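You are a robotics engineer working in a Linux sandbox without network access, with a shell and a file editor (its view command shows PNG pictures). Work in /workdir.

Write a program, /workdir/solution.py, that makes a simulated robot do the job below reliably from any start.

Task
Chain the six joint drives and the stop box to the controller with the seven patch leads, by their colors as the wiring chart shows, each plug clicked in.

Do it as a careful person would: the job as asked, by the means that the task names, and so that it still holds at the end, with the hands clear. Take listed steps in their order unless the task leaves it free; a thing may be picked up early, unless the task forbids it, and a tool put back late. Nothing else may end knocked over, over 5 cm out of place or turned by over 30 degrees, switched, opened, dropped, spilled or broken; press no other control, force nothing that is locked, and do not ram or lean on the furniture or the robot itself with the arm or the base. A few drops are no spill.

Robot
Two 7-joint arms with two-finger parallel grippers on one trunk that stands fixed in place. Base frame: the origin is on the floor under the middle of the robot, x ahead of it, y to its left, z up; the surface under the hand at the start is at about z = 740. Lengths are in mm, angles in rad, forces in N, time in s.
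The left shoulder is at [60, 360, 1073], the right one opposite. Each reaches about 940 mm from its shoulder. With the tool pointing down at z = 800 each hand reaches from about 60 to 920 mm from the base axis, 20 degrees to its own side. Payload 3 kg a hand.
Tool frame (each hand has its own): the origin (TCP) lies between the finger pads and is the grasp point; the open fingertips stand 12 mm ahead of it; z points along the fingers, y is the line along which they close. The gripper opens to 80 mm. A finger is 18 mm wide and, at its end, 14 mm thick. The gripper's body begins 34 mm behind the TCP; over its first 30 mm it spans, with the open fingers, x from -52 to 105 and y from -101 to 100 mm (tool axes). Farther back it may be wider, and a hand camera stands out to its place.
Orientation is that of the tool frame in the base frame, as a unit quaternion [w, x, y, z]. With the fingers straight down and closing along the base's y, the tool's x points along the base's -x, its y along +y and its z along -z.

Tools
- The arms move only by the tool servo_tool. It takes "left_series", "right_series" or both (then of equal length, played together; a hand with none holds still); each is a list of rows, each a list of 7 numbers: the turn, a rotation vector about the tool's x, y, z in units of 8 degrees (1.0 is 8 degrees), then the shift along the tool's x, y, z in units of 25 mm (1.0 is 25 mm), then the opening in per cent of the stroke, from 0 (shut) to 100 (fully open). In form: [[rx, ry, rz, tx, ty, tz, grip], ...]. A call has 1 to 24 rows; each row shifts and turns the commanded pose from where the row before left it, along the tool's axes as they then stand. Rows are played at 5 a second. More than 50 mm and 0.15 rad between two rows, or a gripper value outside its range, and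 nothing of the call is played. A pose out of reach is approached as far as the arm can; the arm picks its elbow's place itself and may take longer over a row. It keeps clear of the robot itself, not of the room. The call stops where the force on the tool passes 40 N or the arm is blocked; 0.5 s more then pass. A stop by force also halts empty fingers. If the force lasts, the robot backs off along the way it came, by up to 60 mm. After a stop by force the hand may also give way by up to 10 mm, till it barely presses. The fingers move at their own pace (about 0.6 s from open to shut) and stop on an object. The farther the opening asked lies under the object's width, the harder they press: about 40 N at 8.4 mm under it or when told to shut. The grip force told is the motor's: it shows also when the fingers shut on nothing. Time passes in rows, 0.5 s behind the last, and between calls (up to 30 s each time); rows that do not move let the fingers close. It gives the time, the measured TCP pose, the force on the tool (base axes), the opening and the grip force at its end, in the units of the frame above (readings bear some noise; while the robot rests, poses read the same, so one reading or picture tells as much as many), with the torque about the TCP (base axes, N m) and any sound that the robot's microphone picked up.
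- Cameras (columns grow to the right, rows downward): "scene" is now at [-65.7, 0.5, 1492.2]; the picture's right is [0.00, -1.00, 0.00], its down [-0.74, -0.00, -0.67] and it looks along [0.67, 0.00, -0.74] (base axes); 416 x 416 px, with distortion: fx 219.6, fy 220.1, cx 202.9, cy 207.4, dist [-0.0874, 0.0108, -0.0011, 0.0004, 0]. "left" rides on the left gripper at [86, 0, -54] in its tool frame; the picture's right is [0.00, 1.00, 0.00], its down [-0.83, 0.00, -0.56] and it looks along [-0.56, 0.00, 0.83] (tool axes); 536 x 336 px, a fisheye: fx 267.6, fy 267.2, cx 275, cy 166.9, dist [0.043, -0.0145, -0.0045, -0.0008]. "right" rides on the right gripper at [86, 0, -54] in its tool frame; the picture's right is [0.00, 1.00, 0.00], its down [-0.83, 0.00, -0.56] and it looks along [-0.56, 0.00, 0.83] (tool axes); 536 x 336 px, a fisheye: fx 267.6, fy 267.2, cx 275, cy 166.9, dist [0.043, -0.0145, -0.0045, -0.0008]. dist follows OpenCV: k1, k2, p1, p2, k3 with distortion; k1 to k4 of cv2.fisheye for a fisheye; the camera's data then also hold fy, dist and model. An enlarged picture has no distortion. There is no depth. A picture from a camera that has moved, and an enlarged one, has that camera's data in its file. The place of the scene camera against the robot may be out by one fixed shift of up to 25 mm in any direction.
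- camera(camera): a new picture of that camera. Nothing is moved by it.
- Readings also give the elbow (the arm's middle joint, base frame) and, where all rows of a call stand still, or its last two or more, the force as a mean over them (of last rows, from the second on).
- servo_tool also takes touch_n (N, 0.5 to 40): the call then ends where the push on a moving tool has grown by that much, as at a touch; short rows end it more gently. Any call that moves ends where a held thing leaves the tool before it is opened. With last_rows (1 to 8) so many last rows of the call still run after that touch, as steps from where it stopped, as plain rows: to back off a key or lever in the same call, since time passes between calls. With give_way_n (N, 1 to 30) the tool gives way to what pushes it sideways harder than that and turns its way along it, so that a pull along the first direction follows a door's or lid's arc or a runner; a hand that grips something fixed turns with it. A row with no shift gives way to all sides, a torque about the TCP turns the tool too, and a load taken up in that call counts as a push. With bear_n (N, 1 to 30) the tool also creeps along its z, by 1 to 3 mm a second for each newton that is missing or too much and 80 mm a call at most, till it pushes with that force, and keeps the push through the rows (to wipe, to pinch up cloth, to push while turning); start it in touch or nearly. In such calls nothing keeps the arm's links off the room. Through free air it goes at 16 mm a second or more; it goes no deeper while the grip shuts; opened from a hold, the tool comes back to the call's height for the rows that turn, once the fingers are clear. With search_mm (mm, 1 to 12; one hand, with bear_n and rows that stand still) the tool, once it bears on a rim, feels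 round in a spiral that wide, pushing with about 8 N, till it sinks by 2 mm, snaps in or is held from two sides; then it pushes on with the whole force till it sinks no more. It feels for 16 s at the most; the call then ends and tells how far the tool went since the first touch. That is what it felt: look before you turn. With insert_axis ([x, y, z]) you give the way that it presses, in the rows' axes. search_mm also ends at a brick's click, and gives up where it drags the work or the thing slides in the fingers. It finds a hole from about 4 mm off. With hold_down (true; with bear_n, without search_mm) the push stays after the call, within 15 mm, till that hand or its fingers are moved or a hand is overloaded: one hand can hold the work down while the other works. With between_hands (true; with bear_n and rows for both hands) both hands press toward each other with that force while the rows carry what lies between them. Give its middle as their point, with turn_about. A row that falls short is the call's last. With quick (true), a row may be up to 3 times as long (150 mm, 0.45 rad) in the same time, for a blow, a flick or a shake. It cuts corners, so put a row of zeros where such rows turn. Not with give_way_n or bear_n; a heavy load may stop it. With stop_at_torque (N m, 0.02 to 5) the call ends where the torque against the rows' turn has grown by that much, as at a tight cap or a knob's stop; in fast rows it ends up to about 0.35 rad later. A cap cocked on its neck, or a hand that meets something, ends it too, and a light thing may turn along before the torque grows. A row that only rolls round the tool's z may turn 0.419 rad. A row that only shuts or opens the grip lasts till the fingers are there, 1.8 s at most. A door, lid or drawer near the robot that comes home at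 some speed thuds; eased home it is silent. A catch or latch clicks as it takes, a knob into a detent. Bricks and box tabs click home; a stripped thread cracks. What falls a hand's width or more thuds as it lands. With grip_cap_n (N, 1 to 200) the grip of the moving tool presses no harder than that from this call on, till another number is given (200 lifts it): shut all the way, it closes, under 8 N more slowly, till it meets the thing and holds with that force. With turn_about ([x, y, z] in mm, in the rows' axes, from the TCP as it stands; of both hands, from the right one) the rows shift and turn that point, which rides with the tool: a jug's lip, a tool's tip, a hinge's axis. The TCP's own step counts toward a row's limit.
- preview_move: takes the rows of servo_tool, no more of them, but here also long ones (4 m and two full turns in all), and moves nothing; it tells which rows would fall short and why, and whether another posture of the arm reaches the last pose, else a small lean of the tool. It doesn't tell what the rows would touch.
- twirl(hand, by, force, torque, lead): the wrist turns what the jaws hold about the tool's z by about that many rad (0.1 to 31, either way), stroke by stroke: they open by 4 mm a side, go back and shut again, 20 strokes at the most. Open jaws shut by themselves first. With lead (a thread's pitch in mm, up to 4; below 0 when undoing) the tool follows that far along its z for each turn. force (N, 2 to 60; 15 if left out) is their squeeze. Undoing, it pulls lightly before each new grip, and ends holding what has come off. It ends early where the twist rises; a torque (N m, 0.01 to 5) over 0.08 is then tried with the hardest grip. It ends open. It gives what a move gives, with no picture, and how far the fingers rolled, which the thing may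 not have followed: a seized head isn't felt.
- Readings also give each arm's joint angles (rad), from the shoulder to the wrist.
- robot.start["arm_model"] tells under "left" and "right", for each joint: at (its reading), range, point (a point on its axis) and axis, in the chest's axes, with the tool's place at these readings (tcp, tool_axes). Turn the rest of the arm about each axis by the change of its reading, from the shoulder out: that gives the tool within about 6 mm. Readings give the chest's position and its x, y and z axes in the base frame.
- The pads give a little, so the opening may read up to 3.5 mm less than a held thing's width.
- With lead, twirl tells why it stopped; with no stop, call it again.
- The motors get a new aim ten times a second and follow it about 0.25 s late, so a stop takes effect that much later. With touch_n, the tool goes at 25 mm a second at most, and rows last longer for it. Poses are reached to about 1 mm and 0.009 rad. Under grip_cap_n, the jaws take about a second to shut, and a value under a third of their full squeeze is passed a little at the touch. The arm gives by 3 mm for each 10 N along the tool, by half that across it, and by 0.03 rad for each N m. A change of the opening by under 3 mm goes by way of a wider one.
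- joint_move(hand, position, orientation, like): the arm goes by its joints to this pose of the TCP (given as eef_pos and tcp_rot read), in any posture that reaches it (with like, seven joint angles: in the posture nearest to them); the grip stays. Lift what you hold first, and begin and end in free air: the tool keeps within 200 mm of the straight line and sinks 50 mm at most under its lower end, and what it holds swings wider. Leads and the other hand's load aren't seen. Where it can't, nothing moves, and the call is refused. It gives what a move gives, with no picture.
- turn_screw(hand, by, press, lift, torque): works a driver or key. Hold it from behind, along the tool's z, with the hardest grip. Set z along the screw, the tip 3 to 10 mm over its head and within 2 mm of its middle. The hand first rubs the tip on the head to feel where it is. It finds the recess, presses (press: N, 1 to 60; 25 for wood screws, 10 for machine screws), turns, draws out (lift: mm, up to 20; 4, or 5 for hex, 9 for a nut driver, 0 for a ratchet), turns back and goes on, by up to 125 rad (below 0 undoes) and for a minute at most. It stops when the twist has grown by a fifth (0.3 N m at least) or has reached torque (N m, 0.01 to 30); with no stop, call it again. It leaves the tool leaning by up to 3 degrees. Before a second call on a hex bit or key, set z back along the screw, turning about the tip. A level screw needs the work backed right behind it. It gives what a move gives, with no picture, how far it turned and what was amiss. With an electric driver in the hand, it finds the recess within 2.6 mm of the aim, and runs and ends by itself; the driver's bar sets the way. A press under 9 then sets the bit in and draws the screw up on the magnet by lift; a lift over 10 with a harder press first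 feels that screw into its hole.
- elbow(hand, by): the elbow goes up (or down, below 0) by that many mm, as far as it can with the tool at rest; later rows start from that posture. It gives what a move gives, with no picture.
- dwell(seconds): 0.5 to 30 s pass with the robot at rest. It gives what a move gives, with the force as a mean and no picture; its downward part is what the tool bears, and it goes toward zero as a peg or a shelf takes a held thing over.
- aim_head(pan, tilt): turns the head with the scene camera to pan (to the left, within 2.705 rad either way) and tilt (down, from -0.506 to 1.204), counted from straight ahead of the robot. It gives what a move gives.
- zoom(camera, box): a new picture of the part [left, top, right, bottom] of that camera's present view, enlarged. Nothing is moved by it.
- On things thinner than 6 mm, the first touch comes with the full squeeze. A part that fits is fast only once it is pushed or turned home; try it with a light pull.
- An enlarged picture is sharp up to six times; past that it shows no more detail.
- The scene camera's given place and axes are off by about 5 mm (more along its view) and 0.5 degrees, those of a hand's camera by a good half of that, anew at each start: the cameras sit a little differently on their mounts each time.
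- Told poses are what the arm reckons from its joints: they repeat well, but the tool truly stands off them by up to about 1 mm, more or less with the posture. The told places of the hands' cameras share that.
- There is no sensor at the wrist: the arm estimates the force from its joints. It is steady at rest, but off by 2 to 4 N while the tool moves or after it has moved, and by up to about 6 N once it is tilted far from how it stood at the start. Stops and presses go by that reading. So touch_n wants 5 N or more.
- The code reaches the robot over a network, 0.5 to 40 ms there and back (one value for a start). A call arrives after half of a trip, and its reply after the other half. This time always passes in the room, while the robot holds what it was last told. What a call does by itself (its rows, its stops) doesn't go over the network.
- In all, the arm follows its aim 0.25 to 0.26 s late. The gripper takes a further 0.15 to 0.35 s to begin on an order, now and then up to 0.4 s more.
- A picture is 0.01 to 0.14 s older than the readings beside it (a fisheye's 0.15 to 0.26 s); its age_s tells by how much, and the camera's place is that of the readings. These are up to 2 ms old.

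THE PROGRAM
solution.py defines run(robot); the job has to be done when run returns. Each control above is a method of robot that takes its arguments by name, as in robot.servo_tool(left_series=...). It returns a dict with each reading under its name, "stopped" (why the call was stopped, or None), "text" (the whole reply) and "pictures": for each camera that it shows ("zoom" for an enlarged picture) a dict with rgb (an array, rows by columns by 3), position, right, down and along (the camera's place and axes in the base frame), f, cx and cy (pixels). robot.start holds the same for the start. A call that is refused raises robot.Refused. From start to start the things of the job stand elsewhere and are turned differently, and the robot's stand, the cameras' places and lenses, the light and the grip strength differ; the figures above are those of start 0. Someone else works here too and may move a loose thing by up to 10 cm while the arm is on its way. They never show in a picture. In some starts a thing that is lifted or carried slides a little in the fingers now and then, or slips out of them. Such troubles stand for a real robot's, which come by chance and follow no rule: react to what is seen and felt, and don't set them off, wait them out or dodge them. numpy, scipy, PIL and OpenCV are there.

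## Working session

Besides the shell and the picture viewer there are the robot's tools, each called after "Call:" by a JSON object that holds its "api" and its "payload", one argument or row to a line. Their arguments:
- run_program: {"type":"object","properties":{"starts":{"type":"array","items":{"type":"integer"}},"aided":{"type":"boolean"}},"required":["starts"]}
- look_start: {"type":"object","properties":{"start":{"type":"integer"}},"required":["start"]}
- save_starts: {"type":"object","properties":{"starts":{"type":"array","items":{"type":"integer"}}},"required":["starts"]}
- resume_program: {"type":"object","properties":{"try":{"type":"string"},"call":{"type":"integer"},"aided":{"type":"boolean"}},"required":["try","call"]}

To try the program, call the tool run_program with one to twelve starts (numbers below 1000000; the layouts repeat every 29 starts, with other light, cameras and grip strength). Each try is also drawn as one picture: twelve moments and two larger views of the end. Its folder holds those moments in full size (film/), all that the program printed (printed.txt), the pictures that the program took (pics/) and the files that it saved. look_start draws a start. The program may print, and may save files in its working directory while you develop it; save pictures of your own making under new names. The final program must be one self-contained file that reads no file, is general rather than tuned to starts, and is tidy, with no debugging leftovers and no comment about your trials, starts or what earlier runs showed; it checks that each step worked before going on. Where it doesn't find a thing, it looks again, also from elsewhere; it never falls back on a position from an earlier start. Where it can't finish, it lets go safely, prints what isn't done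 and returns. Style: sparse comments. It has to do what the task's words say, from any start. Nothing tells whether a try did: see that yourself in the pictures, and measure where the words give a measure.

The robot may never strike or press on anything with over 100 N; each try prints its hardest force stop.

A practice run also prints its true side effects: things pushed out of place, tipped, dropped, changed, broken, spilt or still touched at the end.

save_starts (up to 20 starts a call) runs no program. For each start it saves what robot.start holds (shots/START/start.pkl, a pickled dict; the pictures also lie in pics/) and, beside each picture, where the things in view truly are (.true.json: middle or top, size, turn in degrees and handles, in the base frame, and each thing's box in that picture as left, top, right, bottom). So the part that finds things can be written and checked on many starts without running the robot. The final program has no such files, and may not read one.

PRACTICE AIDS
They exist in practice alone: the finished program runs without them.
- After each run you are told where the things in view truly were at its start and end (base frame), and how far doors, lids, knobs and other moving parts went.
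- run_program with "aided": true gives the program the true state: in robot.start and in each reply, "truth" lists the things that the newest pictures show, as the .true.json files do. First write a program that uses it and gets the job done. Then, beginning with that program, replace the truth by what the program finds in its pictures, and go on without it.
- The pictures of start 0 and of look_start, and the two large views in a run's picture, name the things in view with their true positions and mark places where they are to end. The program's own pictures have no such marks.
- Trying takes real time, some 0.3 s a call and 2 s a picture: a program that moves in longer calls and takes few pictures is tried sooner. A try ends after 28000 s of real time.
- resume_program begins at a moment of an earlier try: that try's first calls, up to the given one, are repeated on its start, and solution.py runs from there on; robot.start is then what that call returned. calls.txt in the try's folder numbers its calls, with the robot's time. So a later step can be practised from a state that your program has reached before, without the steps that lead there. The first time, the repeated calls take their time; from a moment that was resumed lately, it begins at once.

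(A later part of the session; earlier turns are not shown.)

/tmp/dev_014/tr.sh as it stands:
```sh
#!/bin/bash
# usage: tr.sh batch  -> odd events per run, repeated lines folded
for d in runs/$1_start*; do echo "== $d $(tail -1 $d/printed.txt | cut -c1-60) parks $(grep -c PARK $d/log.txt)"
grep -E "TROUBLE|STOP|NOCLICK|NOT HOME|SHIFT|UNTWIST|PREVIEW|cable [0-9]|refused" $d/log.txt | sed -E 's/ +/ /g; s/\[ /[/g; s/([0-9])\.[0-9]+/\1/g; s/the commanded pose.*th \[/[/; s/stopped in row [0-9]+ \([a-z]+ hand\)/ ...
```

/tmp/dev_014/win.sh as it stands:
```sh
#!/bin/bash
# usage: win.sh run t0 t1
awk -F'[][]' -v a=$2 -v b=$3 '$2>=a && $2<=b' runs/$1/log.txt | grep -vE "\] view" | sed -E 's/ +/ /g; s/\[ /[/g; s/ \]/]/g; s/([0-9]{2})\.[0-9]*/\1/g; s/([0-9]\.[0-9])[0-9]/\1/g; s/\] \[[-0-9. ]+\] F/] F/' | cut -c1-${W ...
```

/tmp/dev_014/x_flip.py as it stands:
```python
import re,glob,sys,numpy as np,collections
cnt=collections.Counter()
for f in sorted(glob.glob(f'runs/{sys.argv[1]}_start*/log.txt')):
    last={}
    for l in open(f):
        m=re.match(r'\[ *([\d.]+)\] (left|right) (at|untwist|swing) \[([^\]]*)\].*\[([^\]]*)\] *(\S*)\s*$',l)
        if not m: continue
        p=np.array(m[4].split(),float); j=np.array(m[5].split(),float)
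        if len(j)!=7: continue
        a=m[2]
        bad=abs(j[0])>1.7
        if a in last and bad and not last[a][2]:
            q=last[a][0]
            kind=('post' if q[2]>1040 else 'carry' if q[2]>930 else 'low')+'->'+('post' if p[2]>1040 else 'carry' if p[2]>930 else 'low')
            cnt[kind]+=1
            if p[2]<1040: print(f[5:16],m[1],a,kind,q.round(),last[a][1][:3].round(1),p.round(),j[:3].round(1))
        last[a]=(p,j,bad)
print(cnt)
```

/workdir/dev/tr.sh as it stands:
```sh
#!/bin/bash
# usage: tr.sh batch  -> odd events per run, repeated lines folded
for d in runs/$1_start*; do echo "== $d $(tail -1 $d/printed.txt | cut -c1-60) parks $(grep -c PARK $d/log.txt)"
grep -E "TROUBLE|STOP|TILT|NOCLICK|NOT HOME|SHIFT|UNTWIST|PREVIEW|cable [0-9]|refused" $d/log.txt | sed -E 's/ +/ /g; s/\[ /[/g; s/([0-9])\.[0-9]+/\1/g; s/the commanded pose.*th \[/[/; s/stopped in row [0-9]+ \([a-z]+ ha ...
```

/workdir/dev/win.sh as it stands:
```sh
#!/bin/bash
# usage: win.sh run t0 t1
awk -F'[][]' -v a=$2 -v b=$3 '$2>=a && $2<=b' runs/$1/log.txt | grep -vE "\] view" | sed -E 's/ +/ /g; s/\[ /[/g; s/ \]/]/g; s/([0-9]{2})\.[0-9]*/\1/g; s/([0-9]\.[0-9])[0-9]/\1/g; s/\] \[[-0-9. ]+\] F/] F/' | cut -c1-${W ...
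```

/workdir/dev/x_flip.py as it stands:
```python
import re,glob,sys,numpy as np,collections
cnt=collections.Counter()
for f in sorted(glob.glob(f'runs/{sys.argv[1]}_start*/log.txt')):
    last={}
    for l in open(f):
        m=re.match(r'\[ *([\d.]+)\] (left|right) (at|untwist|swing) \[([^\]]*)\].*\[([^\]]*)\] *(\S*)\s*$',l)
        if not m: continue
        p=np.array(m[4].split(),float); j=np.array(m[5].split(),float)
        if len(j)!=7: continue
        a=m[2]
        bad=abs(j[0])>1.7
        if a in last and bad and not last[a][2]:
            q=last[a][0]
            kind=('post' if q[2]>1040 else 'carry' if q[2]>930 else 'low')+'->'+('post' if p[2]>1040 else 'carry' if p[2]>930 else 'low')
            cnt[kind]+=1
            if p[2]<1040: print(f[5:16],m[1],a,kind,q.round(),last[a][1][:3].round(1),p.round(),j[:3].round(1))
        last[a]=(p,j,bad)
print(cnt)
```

Call:
{"api": "run_program", "payload": {
  "starts": [80,109,138,82,85,72,101,69,74,76,29,30]
}}

```text
start 80: the program ran to its end; ended at 606 s after 403 calls; force stops 0; side effects: none; picture: runs/015_start80/film.png
truly, at the start (base frame, mm): red patch lead middle [673.0, 13.0, 743.0]; red plug middle [741.0, 40.0, 747.0], turned -88.0 degrees; red plug middle [742.0, -10.0, 747.0], turned -88.0 degrees; blue patch lead middle [549.0, 224.0, 743.0]; blue plug middle [616.0, 216.0, 747.0], turned -117.0 degrees; blue plug middle [613.0, 189.0, 747.0], turned -101.0 degrees; blue patch lead middle [561.0, -119.0, 743.0]; blue plug middle [619.0, -74.0, 747.0], turned -72.0 degrees; blue plug middle [635.0, -122.0, 747.0], turned -72.0 degrees; blue patch lead middle [582.0, -270.0, 743.0]; blue plug middle [654.0, -287.0, 747.0], turned -123.0 degrees; blue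 plug middle [627.0, -329.0, 747.0], turned -122.0 degrees; yellow patch lead middle [563.0, 293.0, 743.0]; yellow plug middle [626.0, 336.0, 747.0], turned -74.0 degrees; yellow plug middle [634.0, 289.0, 747.0], turned -72.0 degrees; yellow patch lead middle [668.0, 155.0, 743.0]
truly, at the end (base frame, mm): red patch lead middle [711.0, 278.0, 787.0]; red plug middle [780.0, 312.0, 792.0], turned -89.0 degrees; red plug middle [780.0, 245.0, 792.0], turned -90.0 degrees; blue patch lead middle [710.0, -3.0, 789.0]; blue plug middle [780.0, 20.0, 792.0], turned -90.0 degrees; blue plug middle [780.0, -26.0, 793.0], turned -89.0 degrees; blue patch lead middle [710.0, 173.0, 788.0]; blue plug middle [780.0, 199.0, 792.0], turned -89.0 degrees; blue plug middle [780.0, 146.0, 793.0], turned -90.0 degrees; blue patch lead middle [710.0, 83.0, 788.0]; blue plug middle [780.0, 106.0, 792.0], turned -90.0 degrees; blue plug middle [780.0, 60.0, 793.0], turned -90.0 degrees; yellow patch lead middle [710.0, -175.0, 788.0]; yellow plug middle [780.0, -152.0, 792.0], turned -90.0 degrees; yellow plug middle [780.0, -197.0, 793.0], turned -90.0 degrees; yellow patch lead middle [710.0, -261.0, 788.0]
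All seven leads are clicked in.

start 109: the program ran to its end; ended at 578 s after 393 calls; force stops 0; side effects: none; picture: runs/015_start109/film.png
truly, at the start (base frame, mm): red patch lead middle [673.0, 13.0, 743.0]; red plug middle [741.0, 40.0, 747.0], turned -88.0 degrees; red plug middle [742.0, -10.0, 747.0], turned -88.0 degrees; blue patch lead middle [549.0, 224.0, 743.0]; blue plug middle [616.0, 216.0, 747.0], turned -117.0 degrees; blue plug middle [613.0, 189.0, 747.0], turned -101.0 degrees; blue patch lead middle [561.0, -119.0, 743.0]; blue plug middle [619.0, -74.0, 747.0], turned -72.0 degrees; blue plug middle [635.0, -122.0, 747.0], turned -72.0 degrees; blue patch lead middle [582.0, -270.0, 743.0]; blue plug middle [654.0, -287.0, 747.0], turned -123.0 degrees; blue plug middle [627.0, -329.0, 747.0], turned -122.0 degrees; yellow patch lead middle [563.0, 293.0, 743.0]; yellow plug middle [626.0, 336.0, 747.0], turned -74.0 degrees; yellow plug middle [634.0, 289.0, 747.0], turned -72.0 degrees; yellow patch lead middle [668.0, 155.0, 743.0]
truly, at the end (base frame, mm): red patch lead middle [711.0, 278.0, 788.0]; red plug middle [780.0, 312.0, 792.0], turned -89.0 degrees; red plug middle [780.0, 245.0, 793.0], turned -90.0 degrees; blue patch lead middle [711.0, -2.0, 788.0]; blue plug middle [780.0, 20.0, 792.0], turned -90.0 degrees; blue plug middle [780.0, -26.0, 793.0], turned -90.0 degrees; blue patch lead middle [710.0, 173.0, 788.0]; blue plug middle [780.0, 199.0, 792.0], turned -90.0 degrees; blue plug middle [780.0, 146.0, 793.0], turned -90.0 degrees; blue patch lead middle [710.0, 83.0, 788.0]; blue plug middle [780.0, 106.0, 792.0], turned -89.0 degrees; blue plug middle [780.0, 60.0, 793.0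], turned -90.0 degrees; yellow patch lead middle [710.0, -175.0, 787.0]; yellow plug middle [780.0, -152.0, 792.0], turned -90.0 degrees; yellow plug middle [780.0, -197.0, 792.0], turned -90.0 degrees; yellow patch lead middle [710.0, -261.0, 788.0]
All seven leads are clicked in.

start 138: the program ran to its end; ended at 690 s after 479 calls; force stops 0; side effects: none; picture: runs/015_start138/film.png
truly, at the start (base frame, mm): red patch lead middle [673.0, 13.0, 743.0]; red plug middle [741.0, 40.0, 747.0], turned -88.0 degrees; red plug middle [742.0, -10.0, 747.0], turned -88.0 degrees; blue patch lead middle [549.0, 224.0, 743.0]; blue plug middle [616.0, 216.0, 747.0], turned -117.0 degrees; blue plug middle [613.0, 189.0, 747.0], turned -101.0 degrees; blue patch lead middle [561.0, -119.0, 743.0]; blue plug middle [619.0, -74.0, 747.0], turned -72.0 degrees; blue plug middle [635.0, -122.0, 747.0], turned -72.0 degrees; blue patch lead middle [582.0, -270.0, 743.0]; blue plug middle [654.0, -287.0, 747.0], turned -123.0 degrees; blue plug middle [627.0, -329.0, 747.0], turned -122.0 degrees; yellow patch lead middle [563.0, 293.0, 743.0]; yellow plug middle [626.0, 336.0, 747.0], turned -74.0 degrees; yellow plug middle [634.0, 289.0, 747.0], turned -72.0 degrees; yellow patch lead middle [668.0, 155.0, 743.0]
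truly, at the end (base frame, mm): red patch lead middle [711.0, 278.0, 786.0]; red plug middle [780.0, 312.0, 792.0], turned -90.0 degrees; red plug middle [780.0, 245.0, 792.0], turned -90.0 degrees; blue patch lead middle [710.0, -3.0, 787.0]; blue plug middle [780.0, 20.0, 792.0], turned -90.0 degrees; blue plug middle [780.0, -26.0, 793.0], turned -90.0 degrees; blue patch lead middle [710.0, 172.0, 788.0]; blue plug middle [780.0, 199.0, 792.0], turned -89.0 degrees; blue plug middle [780.0, 146.0, 793.0], turned -90.0 degrees; blue patch lead middle [710.0, 83.0, 788.0]; blue plug middle [780.0, 106.0, 792.0], turned -90.0 degrees; blue plug middle [780.0, 60.0, 793.0], turned -90.0 degrees; yellow patch lead middle [712.0, -180.0, 791.0]; yellow plug middle [780.0, -151.0, 792.0], turned -90.0 degrees; yellow plug middle [780.0, -198.0, 792.0], turned -90.0 degrees; yellow patch lead middle [710.0, -261.0, 788.0]
All seven leads are clicked in.

start 82: the program ran to its end; ended at 659 s after 444 calls; force stops 0; side effects: none; picture: runs/015_start82/film.png
truly, at the start (base frame, mm): red patch lead middle [522.0, 17.0, 743.0]; red plug middle [576.0, 63.0, 747.0], turned -70.0 degrees; red plug middle [594.0, 28.0, 747.0], turned -63.0 degrees; blue patch lead middle [615.0, 240.0, 743.0]; blue plug middle [684.0, 266.0, 747.0], turned -89.0 degrees; blue plug middle [685.0, 216.0, 747.0], turned -89.0 degrees; blue patch lead middle [624.0, -117.0, 743.0]; blue plug middle [672.0, -62.0, 747.0], turned -61.0 degrees; blue plug middle [697.0, -105.0, 747.0], turned -61.0 degrees; blue patch lead middle [568.0, -297.0, 763.0]; blue plug middle [631.0, -327.0, 754.0], turned 156.0 degrees; blue plug middle [619.0, -340.0, 749.0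], turned -35.0 degrees; yellow patch lead middle [519.0, 320.0, 743.0]; yellow plug middle [581.0, 360.0, 747.0], turned -78.0 degrees; yellow plug middle [592.0, 311.0, 747.0], turned -78.0 degrees; yellow patch lead middle [582.0, 116.0, 743.0]
truly, at the end (base frame, mm): red patch lead middle [661.0, 328.0, 787.0]; red plug middle [730.0, 362.0, 792.0], turned -89.0 degrees; red plug middle [730.0, 295.0, 792.0], turned -90.0 degrees; blue patch lead middle [660.0, 133.0, 788.0]; blue plug middle [730.0, 156.0, 792.0], turned -90.0 degrees; blue plug middle [730.0, 110.0, 793.0], turned -90.0 degrees; blue patch lead middle [661.0, 222.0, 788.0]; blue plug middle [730.0, 249.0, 792.0], turned -90.0 degrees; blue plug middle [730.0, 196.0, 793.0], turned -90.0 degrees; blue patch lead middle [660.0, 47.0, 788.0]; blue plug middle [730.0, 70.0, 792.0], turned -90.0 degrees; blue plug middle [730.0, 24.0, 793.0], turned -90.0 degrees; yellow patch lead middle [660.0, -125.0, 788.0]; yellow plug middle [730.0, -102.0, 792.0], turned -89.0 degrees; yellow plug middle [730.0, -148.0, 793.0], turned -90.0 degrees; yellow patch lead middle [660.0, -211.0, 788.0]
All seven leads are clicked in.

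start 85: the program ran to its end; ended at 623 s after 421 calls; force stops 0; side effects: none; picture: runs/015_start85/film.png
truly, at the start (base frame, mm): red patch lead middle [622.0, 76.0, 743.0]; red plug middle [694.0, 102.0, 747.0], turned -97.0 degrees; red plug middle [688.0, 52.0, 747.0], turned -97.0 degrees; blue patch lead middle [524.0, 268.0, 743.0]; blue plug middle [596.0, 282.0, 747.0], turned -99.0 degrees; blue plug middle [589.0, 232.0, 747.0], turned -99.0 degrees; blue patch lead middle [513.0, -50.0, 743.0]; blue plug middle [579.0, -16.0, 747.0], turned -82.0 degrees; blue plug middle [585.0, -65.0, 747.0], turned -82.0 degrees; blue patch lead middle [577.0, -214.0, 745.0]; blue plug middle [647.0, -229.0, 748.0], turned -122.0 degrees; blue plug middle [626.0, -269.0, 747.0], turned -118.0 degrees; yellow patch lead middle [526.0, 391.0, 743.0]; yellow plug middle [600.0, 384.0, 747.0], turned -116.0 degrees; yellow plug middle [578.0, 339.0, 747.0], turned -116.0 degrees; yellow patch lead middle [549.0, 140.0, 743.0]
truly, at the end (base frame, mm): red patch lead middle [662.0, 321.0, 788.0]; red plug middle [730.0, 362.0, 792.0], turned -89.0 degrees; red plug middle [730.0, 295.0, 793.0], turned -90.0 degrees; blue patch lead middle [660.0, 133.0, 787.0]; blue plug middle [730.0, 156.0, 792.0], turned -90.0 degrees; blue plug middle [730.0, 110.0, 793.0], turned -90.0 degrees; blue patch lead middle [661.0, 222.0, 788.0]; blue plug middle [730.0, 249.0, 792.0], turned -90.0 degrees; blue plug middle [730.0, 196.0, 793.0], turned -90.0 degrees; blue patch lead middle [661.0, 48.0, 787.0]; blue plug middle [730.0, 70.0, 792.0], turned -90.0 degrees; blue plug middle [730.0, 24.0, 793.0], turned -90.0 degrees; yellow patch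 lead middle [660.0, -40.0, 788.0]; yellow plug middle [730.0, -16.0, 792.0], turned -89.0 degrees; yellow plug middle [730.0, -62.0, 793.0], turned -90.0 degrees; yellow patch lead middle [660.0, -211.0, 788.0]
All seven leads are clicked in.

start 72: the program ran to its end; ended at 555 s after 372 calls; force stops 0; side effects: none; picture: runs/015_start72/film.png
truly, at the start (base frame, mm): red patch lead middle [628.0, -193.0, 743.0]; red plug middle [692.0, -177.0, 747.0], turned -84.0 degrees; red plug middle [697.0, -227.0, 747.0], turned -84.0 degrees; blue patch lead middle [493.0, 36.0, 743.0]; blue plug middle [565.0, 52.0, 747.0], turned -97.0 degrees; blue plug middle [559.0, 2.0, 747.0], turned -97.0 degrees; blue patch lead middle [542.0, -280.0, 743.0]; blue plug middle [587.0, -223.0, 747.0], turned -58.0 degrees; blue plug middle [614.0, -265.0, 747.0], turned -58.0 degrees; blue patch lead middle [513.0, -412.0, 743.0]; blue plug middle [585.0, -425.0, 747.0], turned -120.0 degrees; blue plug middle [560.0, -468.0, 747.0], turned -120.0 degrees; yellow patch lead middle [575.0, 212.0, 743.0]; yellow plug middle [650.0, 211.0, 747.0], turned -111.0 degrees; yellow plug middle [632.0, 164.0, 747.0], turned -111.0 degrees; yellow patch lead middle [599.0, -9.0, 744.0]
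truly, at the end (base frame, mm): red patch lead middle [664.0, 142.0, 788.0]; red plug middle [730.0, 162.0, 792.0], turned -90.0 degrees; red plug middle [730.0, 95.0, 792.0], turned -90.0 degrees; blue patch lead middle [660.0, -66.0, 788.0]; blue plug middle [730.0, -44.0, 792.0], turned -90.0 degrees; blue plug middle [730.0, -89.0, 793.0], turned -90.0 degrees; blue patch lead middle [660.0, -153.0, 788.0]; blue plug middle [730.0, -130.0, 792.0], turned -90.0 degrees; blue plug middle [730.0, -176.0, 793.0], turned -90.0 degrees; blue patch lead middle [660.0, 22.0, 788.0]; blue plug middle [730.0, 49.0, 792.0], turned -89.0 degrees; blue plug middle [730.0, -4.0, 793.0], turned -90.0 degrees; yellow patch lead middle [660.0, -325.0, 788.0]; yellow plug middle [730.0, -302.0, 792.0], turned -90.0 degrees; yellow plug middle [730.0, -348.0, 793.0], turned -90.0 degrees; yellow patch lead middle [673.0, -436.0, 789.0]
All seven leads are clicked in.

start 101: the program ran to its end; ended at 591 s after 394 calls; force stops 0; side effects: none; picture: runs/015_start101/film.png
truly, at the start (base frame, mm): red patch lead middle [628.0, -193.0, 743.0]; red plug middle [692.0, -177.0, 747.0], turned -84.0 degrees; red plug middle [697.0, -227.0, 747.0], turned -84.0 degrees; blue patch lead middle [493.0, 36.0, 743.0]; blue plug middle [565.0, 52.0, 747.0], turned -97.0 degrees; blue plug middle [559.0, 2.0, 747.0], turned -97.0 degrees; blue patch lead middle [542.0, -280.0, 743.0]; blue plug middle [587.0, -223.0, 747.0], turned -58.0 degrees; blue plug middle [614.0, -265.0, 747.0], turned -58.0 degrees; blue patch lead middle [513.0, -412.0, 743.0]; blue plug middle [585.0, -425.0, 747.0], turned -120.0 degrees; blue plug middle [560.0, -468.0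, 747.0], turned -120.0 degrees; yellow patch lead middle [575.0, 212.0, 743.0]; yellow plug middle [650.0, 211.0, 747.0], turned -111.0 degrees; yellow plug middle [632.0, 164.0, 747.0], turned -111.0 degrees; yellow patch lead middle [599.0, -9.0, 744.0]
truly, at the end (base frame, mm): red patch lead middle [664.0, 142.0, 787.0]; red plug middle [730.0, 162.0, 792.0], turned -90.0 degrees; red plug middle [730.0, 95.0, 792.0], turned -90.0 degrees; blue patch lead middle [660.0, -67.0, 788.0]; blue plug middle [730.0, -44.0, 792.0], turned -89.0 degrees; blue plug middle [730.0, -90.0, 793.0], turned -90.0 degrees; blue patch lead middle [661.0, -153.0, 788.0]; blue plug middle [730.0, -130.0, 792.0], turned -90.0 degrees; blue plug middle [730.0, -176.0, 793.0], turned -90.0 degrees; blue patch lead middle [661.0, 23.0, 788.0]; blue plug middle [730.0, 49.0, 792.0], turned -90.0 degrees; blue plug middle [730.0, -3.0, 793.0], turned -90.0 degrees; yellow patch lead middle [660.0, -325.0, 788.0]; yellow plug middle [730.0, -302.0, 792.0], turned -90.0 degrees; yellow plug middle [730.0, -348.0, 793.0], turned -90.0 degrees; yellow patch lead middle [673.0, -436.0, 789.0]
All seven leads are clicked in.

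start 69: the program ran to its end; ended at 799 s after 510 calls; force stops 0; side effects: none; picture: runs/015_start69/film.png
truly, at the start (base frame, mm): red patch lead middle [615.0, -116.0, 743.0]; red plug middle [675.0, -72.0, 747.0], turned -74.0 degrees; red plug middle [689.0, -120.0, 747.0], turned -74.0 degrees; blue patch lead middle [685.0, 117.0, 743.0]; blue plug middle [756.0, 137.0, 747.0], turned -94.0 degrees; blue plug middle [753.0, 87.0, 747.0], turned -94.0 degrees; blue patch lead middle [680.0, -207.0, 743.0]; blue plug middle [751.0, -188.0, 747.0], turned -95.0 degrees; blue plug middle [746.0, -238.0, 747.0], turned -95.0 degrees; blue patch lead middle [685.0, -477.0, 743.0]; blue plug middle [734.0, -423.0, 747.0], turned -62.0 degrees; blue plug middle [758.0, -467.0, 747.0], turned -62.0 degrees; yellow patch lead middle [645.0, 236.0, 743.0]; yellow plug middle [719.0, 242.0, 747.0], turned -106.0 degrees; yellow plug middle [705.0, 194.0, 747.0], turned -106.0 degrees; yellow patch lead middle [589.0, 42.0, 743.0]
truly, at the end (base frame, mm): red patch lead middle [711.0, 178.0, 787.0]; red plug middle [780.0, 212.0, 792.0], turned -89.0 degrees; red plug middle [780.0, 145.0, 792.0], turned -90.0 degrees; blue patch lead middle [711.0, 73.0, 787.0]; blue plug middle [780.0, 99.0, 792.0], turned -90.0 degrees; blue plug middle [780.0, 46.0, 792.0], turned -90.0 degrees; blue patch lead middle [710.0, -17.0, 788.0]; blue plug middle [780.0, 6.0, 792.0], turned -89.0 degrees; blue plug middle [780.0, -40.0, 793.0], turned -90.0 degrees; blue patch lead middle [710.0, -102.0, 788.0]; blue plug middle [780.0, -80.0, 792.0], turned -90.0 degrees; blue plug middle [780.0, -126.0, 793.0], turned -90.0 degrees; yellow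 patch lead middle [711.0, -361.0, 787.0]; yellow plug middle [780.0, -338.0, 792.0], turned -90.0 degrees; yellow plug middle [780.0, -384.0, 792.0], turned -90.0 degrees; yellow patch lead middle [710.0, -275.0, 787.0]
All seven leads are clicked in.

start 74: the program ran to its end; ended at 554 s after 382 calls; force stops 0; side effects: none; picture: runs/015_start74/film.png
truly, at the start (base frame, mm): red patch lead middle [610.0, -13.0, 743.0]; red plug middle [672.0, 27.0, 747.0], turned -77.0 degrees; red plug middle [683.0, -22.0, 747.0], turned -77.0 degrees; blue patch lead middle [496.0, 229.0, 743.0]; blue plug middle [570.0, 230.0, 747.0], turned -108.0 degrees; blue plug middle [554.0, 183.0, 747.0], turned -108.0 degrees; blue patch lead middle [508.0, -107.0, 743.0]; blue plug middle [580.0, -90.0, 747.0], turned -96.0 degrees; blue plug middle [575.0, -140.0, 747.0], turned -96.0 degrees; blue patch lead middle [556.0, -307.0, 743.0]; blue plug middle [618.0, -268.0, 747.0], turned -77.0 degrees; blue plug middle [630.0, -316.0, 747.0], turned -77.0 degrees; yellow patch lead middle [556.0, 318.0, 743.0]; yellow plug middle [617.0, 360.0, 747.0], turned -75.0 degrees; yellow plug middle [630.0, 311.0, 747.0], turned -75.0 degrees; yellow patch lead middle [601.0, 103.0, 743.0]
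truly, at the end (base frame, mm): red patch lead middle [662.0, 278.0, 787.0]; red plug middle [730.0, 312.0, 792.0], turned -90.0 degrees; red plug middle [730.0, 245.0, 792.0], turned -90.0 degrees; blue patch lead middle [660.0, 83.0, 788.0]; blue plug middle [730.0, 106.0, 792.0], turned -90.0 degrees; blue plug middle [730.0, 60.0, 793.0], turned -90.0 degrees; blue patch lead middle [661.0, 172.0, 788.0]; blue plug middle [730.0, 199.0, 792.0], turned -90.0 degrees; blue plug middle [730.0, 146.0, 793.0], turned -90.0 degrees; blue patch lead middle [660.0, -3.0, 789.0]; blue plug middle [730.0, 20.0, 792.0], turned -90.0 degrees; blue plug middle [730.0, -26.0, 793.0], turned -90.0 degrees; yellow patch lead middle [660.0, -175.0, 787.0]; yellow plug middle [730.0, -152.0, 792.0], turned -89.0 degrees; yellow plug middle [730.0, -198.0, 793.0], turned -90.0 degrees; yellow patch lead middle [660.0, -261.0, 788.0]
All seven leads are clicked in.

start 76: the program ran to its end; ended at 690 s after 454 calls; force stops 0; side effects: none; picture: runs/015_start76/film.png
truly, at the start (base frame, mm): red patch lead middle [601.0, -79.0, 743.0]; red plug middle [659.0, -34.0, 747.0], turned -72.0 degrees; red plug middle [675.0, -81.0, 747.0], turned -72.0 degrees; blue patch lead middle [637.0, 106.0, 743.0]; blue plug middle [704.0, 115.0, 747.0], turned -91.0 degrees; blue plug middle [703.0, 65.0, 747.0], turned -91.0 degrees; blue patch lead middle [634.0, -186.0, 743.0]; blue plug middle [702.0, -156.0, 747.0], turned -85.0 degrees; blue plug middle [706.0, -206.0, 747.0], turned -85.0 degrees; blue patch lead middle [628.0, -421.0, 743.0]; blue plug middle [690.0, -381.0, 747.0], turned -77.0 degrees; blue plug middle [702.0, -429.0, 747.0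], turned -77.0 degrees; yellow patch lead middle [527.0, 287.0, 743.0]; yellow plug middle [598.0, 311.0, 747.0], turned -91.0 degrees; yellow plug middle [597.0, 261.0, 747.0], turned -91.0 degrees; yellow patch lead middle [518.0, 92.0, 743.0]
truly, at the end (base frame, mm): red patch lead middle [661.0, 229.0, 788.0]; red plug middle [730.0, 262.0, 792.0], turned -90.0 degrees; red plug middle [730.0, 195.0, 793.0], turned -90.0 degrees; blue patch lead middle [663.0, 47.0, 787.0]; blue plug middle [730.0, 56.0, 792.0], turned -90.0 degrees; blue plug middle [730.0, 11.0, 793.0], turned -90.0 degrees; blue patch lead middle [661.0, 123.0, 787.0]; blue plug middle [730.0, 149.0, 792.0], turned -90.0 degrees; blue plug middle [730.0, 96.0, 792.0], turned -90.0 degrees; blue patch lead middle [661.0, -53.0, 787.0]; blue plug middle [730.0, -30.0, 792.0], turned -90.0 degrees; blue plug middle [730.0, -76.0, 792.0], turned -90.0 degrees; yellow patch lead middle [660.0, -225.0, 788.0]; yellow plug middle [730.0, -202.0, 792.0], turned -89.0 degrees; yellow plug middle [730.0, -248.0, 793.0], turned -90.0 degrees; yellow patch lead middle [660.0, -311.0, 788.0]
All seven leads are clicked in.

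start 29: the program ran to its end; ended at 620 s after 416 calls; force stops 0; side effects: none; picture: runs/015_start29/film.png
truly, at the start (base frame, mm): red patch lead middle [573.0, 53.0, 743.0]; red plug middle [644.0, 70.0, 747.0], turned -97.0 degrees; red plug middle [638.0, 20.0, 747.0], turned -97.0 degrees; blue patch lead middle [584.0, 254.0, 743.0]; blue plug middle [652.0, 282.0, 747.0], turned -87.0 degrees; blue plug middle [655.0, 232.0, 747.0], turned -87.0 degrees; blue patch lead middle [596.0, -54.0, 743.0]; blue plug middle [664.0, -26.0, 747.0], turned -87.0 degrees; blue plug middle [666.0, -76.0, 747.0], turned -87.0 degrees; blue patch lead middle [650.0, -264.0, 743.0]; blue plug middle [724.0, -267.0, 747.0], turned -112.0 degrees; blue plug middle [705.0, -313.0, 747.0], turned -112.0 degrees; yellow patch lead middle [660.0, 354.0, 743.0]; yellow plug middle [714.0, 405.0, 747.0], turned -66.0 degrees; yellow plug middle [734.0, 359.0, 747.0], turned -66.0 degrees; yellow patch lead middle [663.0, 84.0, 745.0]
truly, at the end (base frame, mm): red patch lead middle [711.0, 329.0, 787.0]; red plug middle [780.0, 362.0, 792.0], turned -90.0 degrees; red plug middle [780.0, 295.0, 793.0], turned -90.0 degrees; blue patch lead middle [710.0, 134.0, 788.0]; blue plug middle [780.0, 156.0, 792.0], turned -90.0 degrees; blue plug middle [780.0, 110.0, 793.0], turned -90.0 degrees; blue patch lead middle [710.0, 223.0, 788.0]; blue plug middle [780.0, 249.0, 792.0], turned -89.0 degrees; blue plug middle [780.0, 196.0, 793.0], turned -90.0 degrees; blue patch lead middle [710.0, 47.0, 787.0]; blue plug middle [780.0, 70.0, 792.0], turned -90.0 degrees; blue plug middle [780.0, 24.0, 793.0], turned -90.0 degrees; yellow patch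 lead middle [710.0, -39.0, 786.0]; yellow plug middle [780.0, -16.0, 792.0], turned -90.0 degrees; yellow plug middle [780.0, -61.0, 792.0], turned -90.0 degrees; yellow patch lead middle [723.0, -98.0, 790.0]
All seven leads are clicked in.

start 30: the program ran to its end; ended at 584 s after 401 calls; force stops 0; side effects: none; picture: runs/015_start30/film.png
truly, at the start (base frame, mm): red patch lead middle [638.0, 9.0, 743.0]; red plug middle [707.0, 36.0, 747.0], turned -89.0 degrees; red plug middle [707.0, -14.0, 747.0], turned -89.0 degrees; blue patch lead middle [581.0, 234.0, 744.0]; blue plug middle [655.0, 231.0, 747.0], turned -112.0 degrees; blue plug middle [636.0, 184.0, 747.0], turned -112.0 degrees; blue patch lead middle [687.0, -147.0, 743.0]; blue plug middle [756.0, -121.0, 747.0], turned -90.0 degrees; blue plug middle [757.0, -171.0, 747.0], turned -90.0 degrees; blue patch lead middle [663.0, -281.0, 743.0]; blue plug middle [735.0, -267.0, 747.0], turned -98.0 degrees; blue plug middle [728.0, -316.0, 747.0], turned -98.0 degrees; yellow patch lead middle [651.0, 232.0, 743.0]; yellow plug middle [706.0, 281.0, 747.0], turned -68.0 degrees; yellow plug middle [725.0, 235.0, 747.0], turned -68.0 degrees; yellow patch lead middle [675.0, 146.0, 743.0]
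truly, at the end (base frame, mm): red patch lead middle [711.0, 279.0, 788.0]; red plug middle [780.0, 312.0, 792.0], turned -90.0 degrees; red plug middle [780.0, 245.0, 793.0], turned -90.0 degrees; blue patch lead middle [710.0, 172.0, 788.0]; blue plug middle [780.0, 199.0, 792.0], turned -89.0 degrees; blue plug middle [780.0, 146.0, 793.0], turned -90.0 degrees; blue patch lead middle [710.0, 83.0, 788.0]; blue plug middle [780.0, 106.0, 792.0], turned -90.0 degrees; blue plug middle [780.0, 60.0, 793.0], turned -90.0 degrees; blue patch lead middle [710.0, -3.0, 788.0]; blue plug middle [780.0, 20.0, 792.0], turned -90.0 degrees; blue plug middle [780.0, -26.0, 793.0], turned -90.0 degrees; yellow patch lead middle [710.0, -175.0, 788.0]; yellow plug middle [780.0, -152.0, 792.0], turned -89.0 degrees; yellow plug middle [780.0, -198.0, 793.0], turned -90.0 degrees; yellow patch lead middle [710.0, -262.0, 788.0]
All seven leads are clicked in.
```

```bash
cd /workdir; N=10 W=130 dev/tr.sh 015; python3 dev/x_flip.py 015 | cut -c1-150 | tail
```

```text
== runs/015_start101 All seven leads are clicked in. parks 4
[495] held [0 0 16] lean 43 room 9 TILT 0
== runs/015_start109 All seven leads are clicked in. parks 4
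[78] left STOP : the held thing left the tool; the commanded pose is now the measured one [719 110 869] [0 -0 1] w 0 
[78] TROUBLE the left hand did not arrive (: the held thing left the tool; the commanded pose is now the measured one)
[294] PARK blue left [-229 -113 -45. ] -2 cable 14
== runs/015_start138 All seven leads are clicked in. parks 6
[280] PARK blue left [-229 -115 -45. ] -3 cable 14
[464] held [-1 0 22] lean 63 room 10 TILT 11
[464] TROUBLE the plug sits badly in the fingers
[487] TROUBLE the yellow lead is no longer where it was
[496] PARK yellow right [-81 -517 -45. ] -17 cable 16
[513] TROUBLE the right hand did not arrive (out of reach)
[522] NOT HOME 10
[578] TROUBLE the fingers have no room at the yellow plug
== runs/015_start29 All seven leads are clicked in. parks 5
== runs/015_start30 All seven leads are clicked in. parks 3
[32] PARK blue left [-203 -110 -45. ] -14 cable 14
[463] held [-0 0 27] lean 76 room 11 TILT 24
[463] TROUBLE the plug sits badly in the fingers
[466] right STOP : the force on the tool changed by as much as was asked; the commanded pose now lies on the row's line, as far al
== runs/015_start69 All seven leads are clicked in. parks 4
[130] NOCLICK 0 reached [-8 6 4] heard None went [[0, 5, 4]] F [-8 0 -0 ] w 15
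[132] NOCLICK 0 reached [-7 5 4] heard None went [] F [-28 5 3] w 15
[284] TROUBLE the plug sits badly in the fingers
[343] NOCLICK 4 reached [-6 -0 -1] heard None went [] F [-0 3 0] w 15
[344] NOCLICK 4 reached [-6 -0 -1] heard None went [] F [-0 6 0] w 15
[357] NOCLICK 4 reached [-7 -0 -0 ] heard None went [[3, 0, -1]] F [-2 4 1] w 15
[358] NOCLICK 4 reached [-6 -0. -0 ] heard None went [] F [-0 7 1] w 15
[371] NOCLICK 4 reached [-5 -0. -0] heard None went [[6, 1, -0]] F [-2 3 0] w 15
[372] NOCLICK 4 reached [-4 -0 -0] heard None went [] F [-6 3 1. ] w 15
[373] TROUBLE the plug did not click into J1 OUT
== runs/015_start72 All seven leads are clicked in. parks 3
[462] held [2 0 17 ] lean 46 room 9 TILT 3
[524] held [-0 0 16] lean 44 room 8 TILT 0
== runs/015_start74 All seven leads are clicked in. parks 2
[229] TROUBLE the held plug was not seen well
[236] right STOP : the force on the tool changed by as much as was asked; the commanded pose now lies on the row's line, as far al
== runs/015_start76 All seven leads are clicked in. parks 3
[270] NOCLICK 4 reached [-16 -3 0] heard None went [] F [0 2 0] w 15
[287] NOCLICK 4 reached [-19 -0 0] heard None went [] F [1 1 0] w 15
[304] NOCLICK 4 reached [-16 -1 0] heard None went [] F [0 1 -0] w 15
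[306] TROUBLE the plug did not click into J1 OUT
[330] NOT HOME 4
[378] TROUBLE the plug sits badly in the fingers
[658] held [3 0 18] lean 44 room 10 TILT 2
== runs/015_start80 All seven leads are clicked in. parks 3
[276] PARK blue left [-221 -73 -45. ] -32 cable 14
[329] TROUBLE the held plug was not seen well
[336] left STOP : the force on the tool changed by as much as was asked; [602 237 765] [-0 -1. 3] w 15 
== runs/015_start82 All seven leads are clicked in. parks 5
[339] PARK blue right [-164 -671 -45. ] 147 cable 14
[371] TROUBLE no loose blue lead was found
== runs/015_start85 All seven leads are clicked in. parks 6
[132] held [-1 0 14] lean 45 room 7 TILT 1
[366] TROUBLE the yellow lead is no longer where it was
[388] left STOP : the force on the tool changed by as much as was asked; [641 -113 770] [1 -1 0] w 33 
[388] TROUBLE the fingers met something on their way down
[400] PARK yellow left [-143 -449 -45. ] 135 cable 14
015_start72 42.6 right carry->low [ 524. -276.  952.] [ 0.9 -0.2 -0.8] [ 524. -276.  862.] [ 2.5 -0.2 -2.4]
015_start74 258.7 left carry->low [486. 238. 951.] [ 0.6 -0.2 -0.4] [486. 238. 862.] [ 1.9 -0.6 -1.9]
015_start76 78.4 left low->low [495. -27. 760.] [ 1.7  1.  -1. ] [480. -27. 805.] [ 1.8  0.8 -1. ]
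015_start76 241.2 right low->low [ 613. -414.  862.] [ 1.6 -1.4 -1.7] [ 678. -382.  779.] [ 1.8 -1.4 -2. ]
015_start76 253.4 right carry->carry [ 671. -382.  952.] [ 1.7 -1.2 -1.7] [677.  57. 952.] [ 2.8 -1.2 -1.8]
015_start76 439.4 right low->low [ 475. -385.  862.] [ 1.4 -0.6 -1.8] [ 552. -365.  779.] [ 1.9 -0.9 -2.1]
015_start76 450.8 right carry->carry [ 552. -365.  952.] [ 1.4 -0.6 -1.5] [682. -29. 952.] [ 2.8 -0.8 -2. ]
015_start82 426.2 left carry->carry [420. -40. 952.] [-1.2 -0.8  1.8] [682.  70. 952.] [-2.  -0.6  2.4]
015_start85 62.5 left carry->low [511. 389. 952.] [ 0.9 -0.4 -1.2] [510. 388. 862.] [ 1.9 -0.3 -2.1]
Counter({'carry->low': 5, 'low->low': 4, 'carry->carry': 4, 'low->carry': 2, 'post->carry': 1})
```

```bash
cd /workdir; W=150 dev/win.sh 015_start69 116 146 | grep -v opening; echo; W=150 dev/win.sh 015_start69 270 346 | grep -v opening
```

```text
[130] NOCLICK 0 reached [-8.1 6.6 4.5] heard None went [[0.0, 5.9, 4.0]] F [-8.7 0.0 -0.1] w 15
[132] NOCLICK 0 reached [-7.7 5.9 4.5] heard None went [] F [-28 5.0 3.4] w 15
[133] left at [747 222 805] err [9.8 -1.3 2.] F [0. 0.7 0.2] w 15 j [0.3 0.7 -0.1 1.8 0.1 0.2 -3.] 
[135] left at [726 216 801] err [0.0 0.2 -0.3] F [-1. -0.8 -0.1] w 15 j [0.4 0.7 -0.1 1.9 0.1 0.1 -2.9] 
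[135] fit 17 q 1.0 world [730 216 791] ypr [-0.0 0.3 -0.1]
[135] held [0.5 -0. 10] lean 20 room 4.3 0.0
[136] left at [747 216 801] err [0.4 -0.3 -0.5] F [-2.2 -0.7 0.5] w 15 j [0.3 0.7 -0.1 1.8 0.1 0.2 -2.9] 
[137] left at [755 216 801] err [0.3 -0.2 -0.4] F [-2.4 0.1 0.3] w 15 j [0.3 0.7 -0.1 1.8 0.1 0.2 -2.9] 
[144] PUSH 0 reached [4.8 -4.8 1.5] heard snap went [[12, -4.2, 2.2]] it sank and bears again, or is held from F [-9.0 0.4 0.9] w 15

[270] right swing [671 -199 951] 0.9 [0.2 0.2 0.0 2.1 -0.3 0.3 -2.5] None
[272] right at [671 -199 862] err [-0.2 -0.3 0.4] F [1.4 1.2 0.2] w 33 j [0.2 0.4 -0.0 2.1 -0.4 0.1 -2.4] 
[272] fit 31 q 1.0 world [751 -185 747] ypr [-5.0 -0.5 1.5]
[272] grip plan 4.0 [748 -185 757] 34 cable False yaw -4.8 lean 42 room 2.6
[274] right at [743 -185 779] err [0.0 -0.7 0.1] F [1.6 1.6 -0.3] w 33 j [0.8 1.0 -0.6 1.8 -0.4 -0.2 -1.9] 
[275] right at [748 -185 757] err [-0.4 -0.8 0.3] F [1.1 2.4 1.2] w 33 j [0.8 1.0 -0.6 1.8 -0.4 -0.3 -1.9] 
[279] right at [730 -185 952] err [0.1 -0.3 0.0] F [1.2 1.6 0.4] w 15 j [0.8 0.5 -0.6 2.0 -0.6 -0.0 -2.1] 
[281] right at [728 10 952] err [0.9 -1.2 -0.3] F [0.8 1.3 1.6] w 15 j [0.9 0.6 -0.4 1.7 -0.4 0.2 -2.0] 
[284] right at [728 10 802] err [0.2 -0.5 -0.0] F [1.7 1.1 0.9] w 15 j [0.9 0.9 -0.5 1.6 -0.5 0.0 -1.8] 
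[284] fit 32 q 0.9 world [730 10 793] ypr [0.1 -0.0 0.0]
[284] held [-3.6 -0.0 8.1] lean 40 room 0.8 0.0
[284] TROUBLE the plug sits badly in the fingers
[288] right at [547 -185 816] err [-0.5 -1.3 1.3] F [2.3 0.3 1.5] w 15 j [1.3 0.8 -1.0 2.4 -0.8 -0.5 -1.6] 
[290] right at [527 -185 764] err [-0.5 -0.9 0.6] F [0.7 1.7 0.7] w 15 j [1.2 0.8 -0.8 2.5 -0.4 -0.5 -1.9] 
[291] right at [527 -185 756] err [-0.1 -1.2 2.6] F [1.1 1.6 3.6] w 15 j [1.2 0.8 -0.8 2.5 -0.3 -0.5 -2.0] 
[293] right at [512 -185 801] err [-0.7 -0.8 1.8] F [2.6 1.8 -0.4] w 28 j [1.3 0.7 -0.9 2.6 -0.4 -0.5 -2.0] 
[295] right at [497 -185 861] err [-0.5 -1.2 1.8] F [1.7 1.7 1.1] w 41 j [1.5 0.4 -1.1 2.7 -0.4 -0.3 -2.1] 
[296] right at [497 -185 952] err [0.0 -0.5 0.9] F [1.3 1.4 0.7] w 41 j [2.4 0.2 -2.0 2.7 -0.4 -0.0 -2.2] 
[300] right swing [570 -243 1127] 1.0 [0.3 -0.2 -0.1 2.3 -0.1 0.7 -2.7] None
[302] right at [570 -243 1127] err [0.1 -0.9 -0.1] F [0.9 0.9 -0.5] w 80 j [0.3 -0.2 -0.1 2.3 -0.1 0.7 -2.7] 
[304] left swing [568 165 1127] 0.9 [0.5 -0.2 -0.1 2.2 -0.2 0.7 -2.5] None
[305] left at [568 166 1127] err [0.1 0.1 -0.0] F [-0.4 0.6 -1.3] w 80 j [0.5 -0.2 -0.1 2.2 -0.2 0.7 -2.5] 
[305] survey 34 y2(-188,-147,-0) y2(-273,-268,2) b2(-262,-404,2) y2(-88,-503,-26) b2(-57,-640,26) over: []
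[305] LEAD 2 blue right [-56 -639 -45] 26
[310] right swing [671 -473 952] 1.0 [1.6 -1.3 -1.5 2.0 -1.4 1.0 -3.0] None
[312] right at [671 -473 862] err [-0.2 -0.9 -0.1] F [1.1 1.5 0.8] w 34 j [1.6 -1.4 -1.7 2.0 -1.5 0.9 -3.0] 
[312] fit 35 q 0.9 world [733 -417 745] ypr [28 -2.2 3.1]
[312] grip plan 6.1 [731 -418 757] 34 cable False yaw 28 lean 32 room 2.0
[314] right at [726 -418 779] err [-0.1 -1.1 -0.1] F [2.4 2. 1.4] w 34 j [1.9 -1.4 -2. 1.8 -1.6 0.5 -3.0] 
[315] right at [731 -418 757] err [-0.8 -1.3 -0.6] F [1.6 2.7 1.6] w 34 j [1.9 -1.4 -2.0 1.7 -1.6 0.5 -3.0] 
[319] right at [709 -418 952] err [-0.6 -0.3 -0.5] F [2.6 -1.3 1.1] w 15 j [1.7 -1.1 -1.7 2.0 -1.3 0.7 -3.0] 
[321] left swing [539 500 1130] 1.2 [0.1 -0.4 -0.4 2.4 -0.3 0.7 -2.6] None
[322] left at [540 500 1130] err [0.3 -0.5 -1.] F [-0.6 1. -0.8] w 80 j [0.1 -0.4 -0.4 2.4 -0.3 0.7 -2.6] 
[325] right at [727 10 952] err [-2.0 -2.1 -1.2] F [0.8 0.8 1.2] w 15 j [2.8 -1.0 -1.9 1.5 -1.5 1.0 -1.8] 
[328] right at [727 10 803] err [-1.9 -0.7 -1.6] F [2.2 1.2 0.9] w 15 j [2.8 -1.3 -1.9 1.5 -1.9 1.0 -1.7] 
[328] fit 36 q 1.0 world [728 9.8 791] ypr [-0.1 -0.2 -0.2]
[328] held [-2.2 0.0 10] lean 29 room 2.0 0.0
[330] right at [749 10 802] err [-2.3 -0.5 -1.2] F [0.8 1.4 0.7] w 15 j [2.8 -1.5 -1.8 1.4 -1.9 1.1 -1.8] 
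[331] right at [757 10 802] err [-2.3 -0.8 -1.5] F [1.9 0.7 0.4] w 15 j [2.8 -1.5 -1.8 1.3 -2.0 1.1 -1.9] 
[343] NOCLICK 4 reached [-6.9 -0.3 -1.5] heard None went [] F [-0.9 3.6 0.2] w 15
[344] NOCLICK 4 reached [-6.7 -0.5 -1.5] heard None went [] F [-0.4 6.8 0.2] w 15
[345] right at [750 10 800] err [2.8 -1.6 0.3] F [1.2 0.2 0.3] w 15 j [2.8 -1.6 -1.7 1.4 -2.0 1.1 -1.9] 
```

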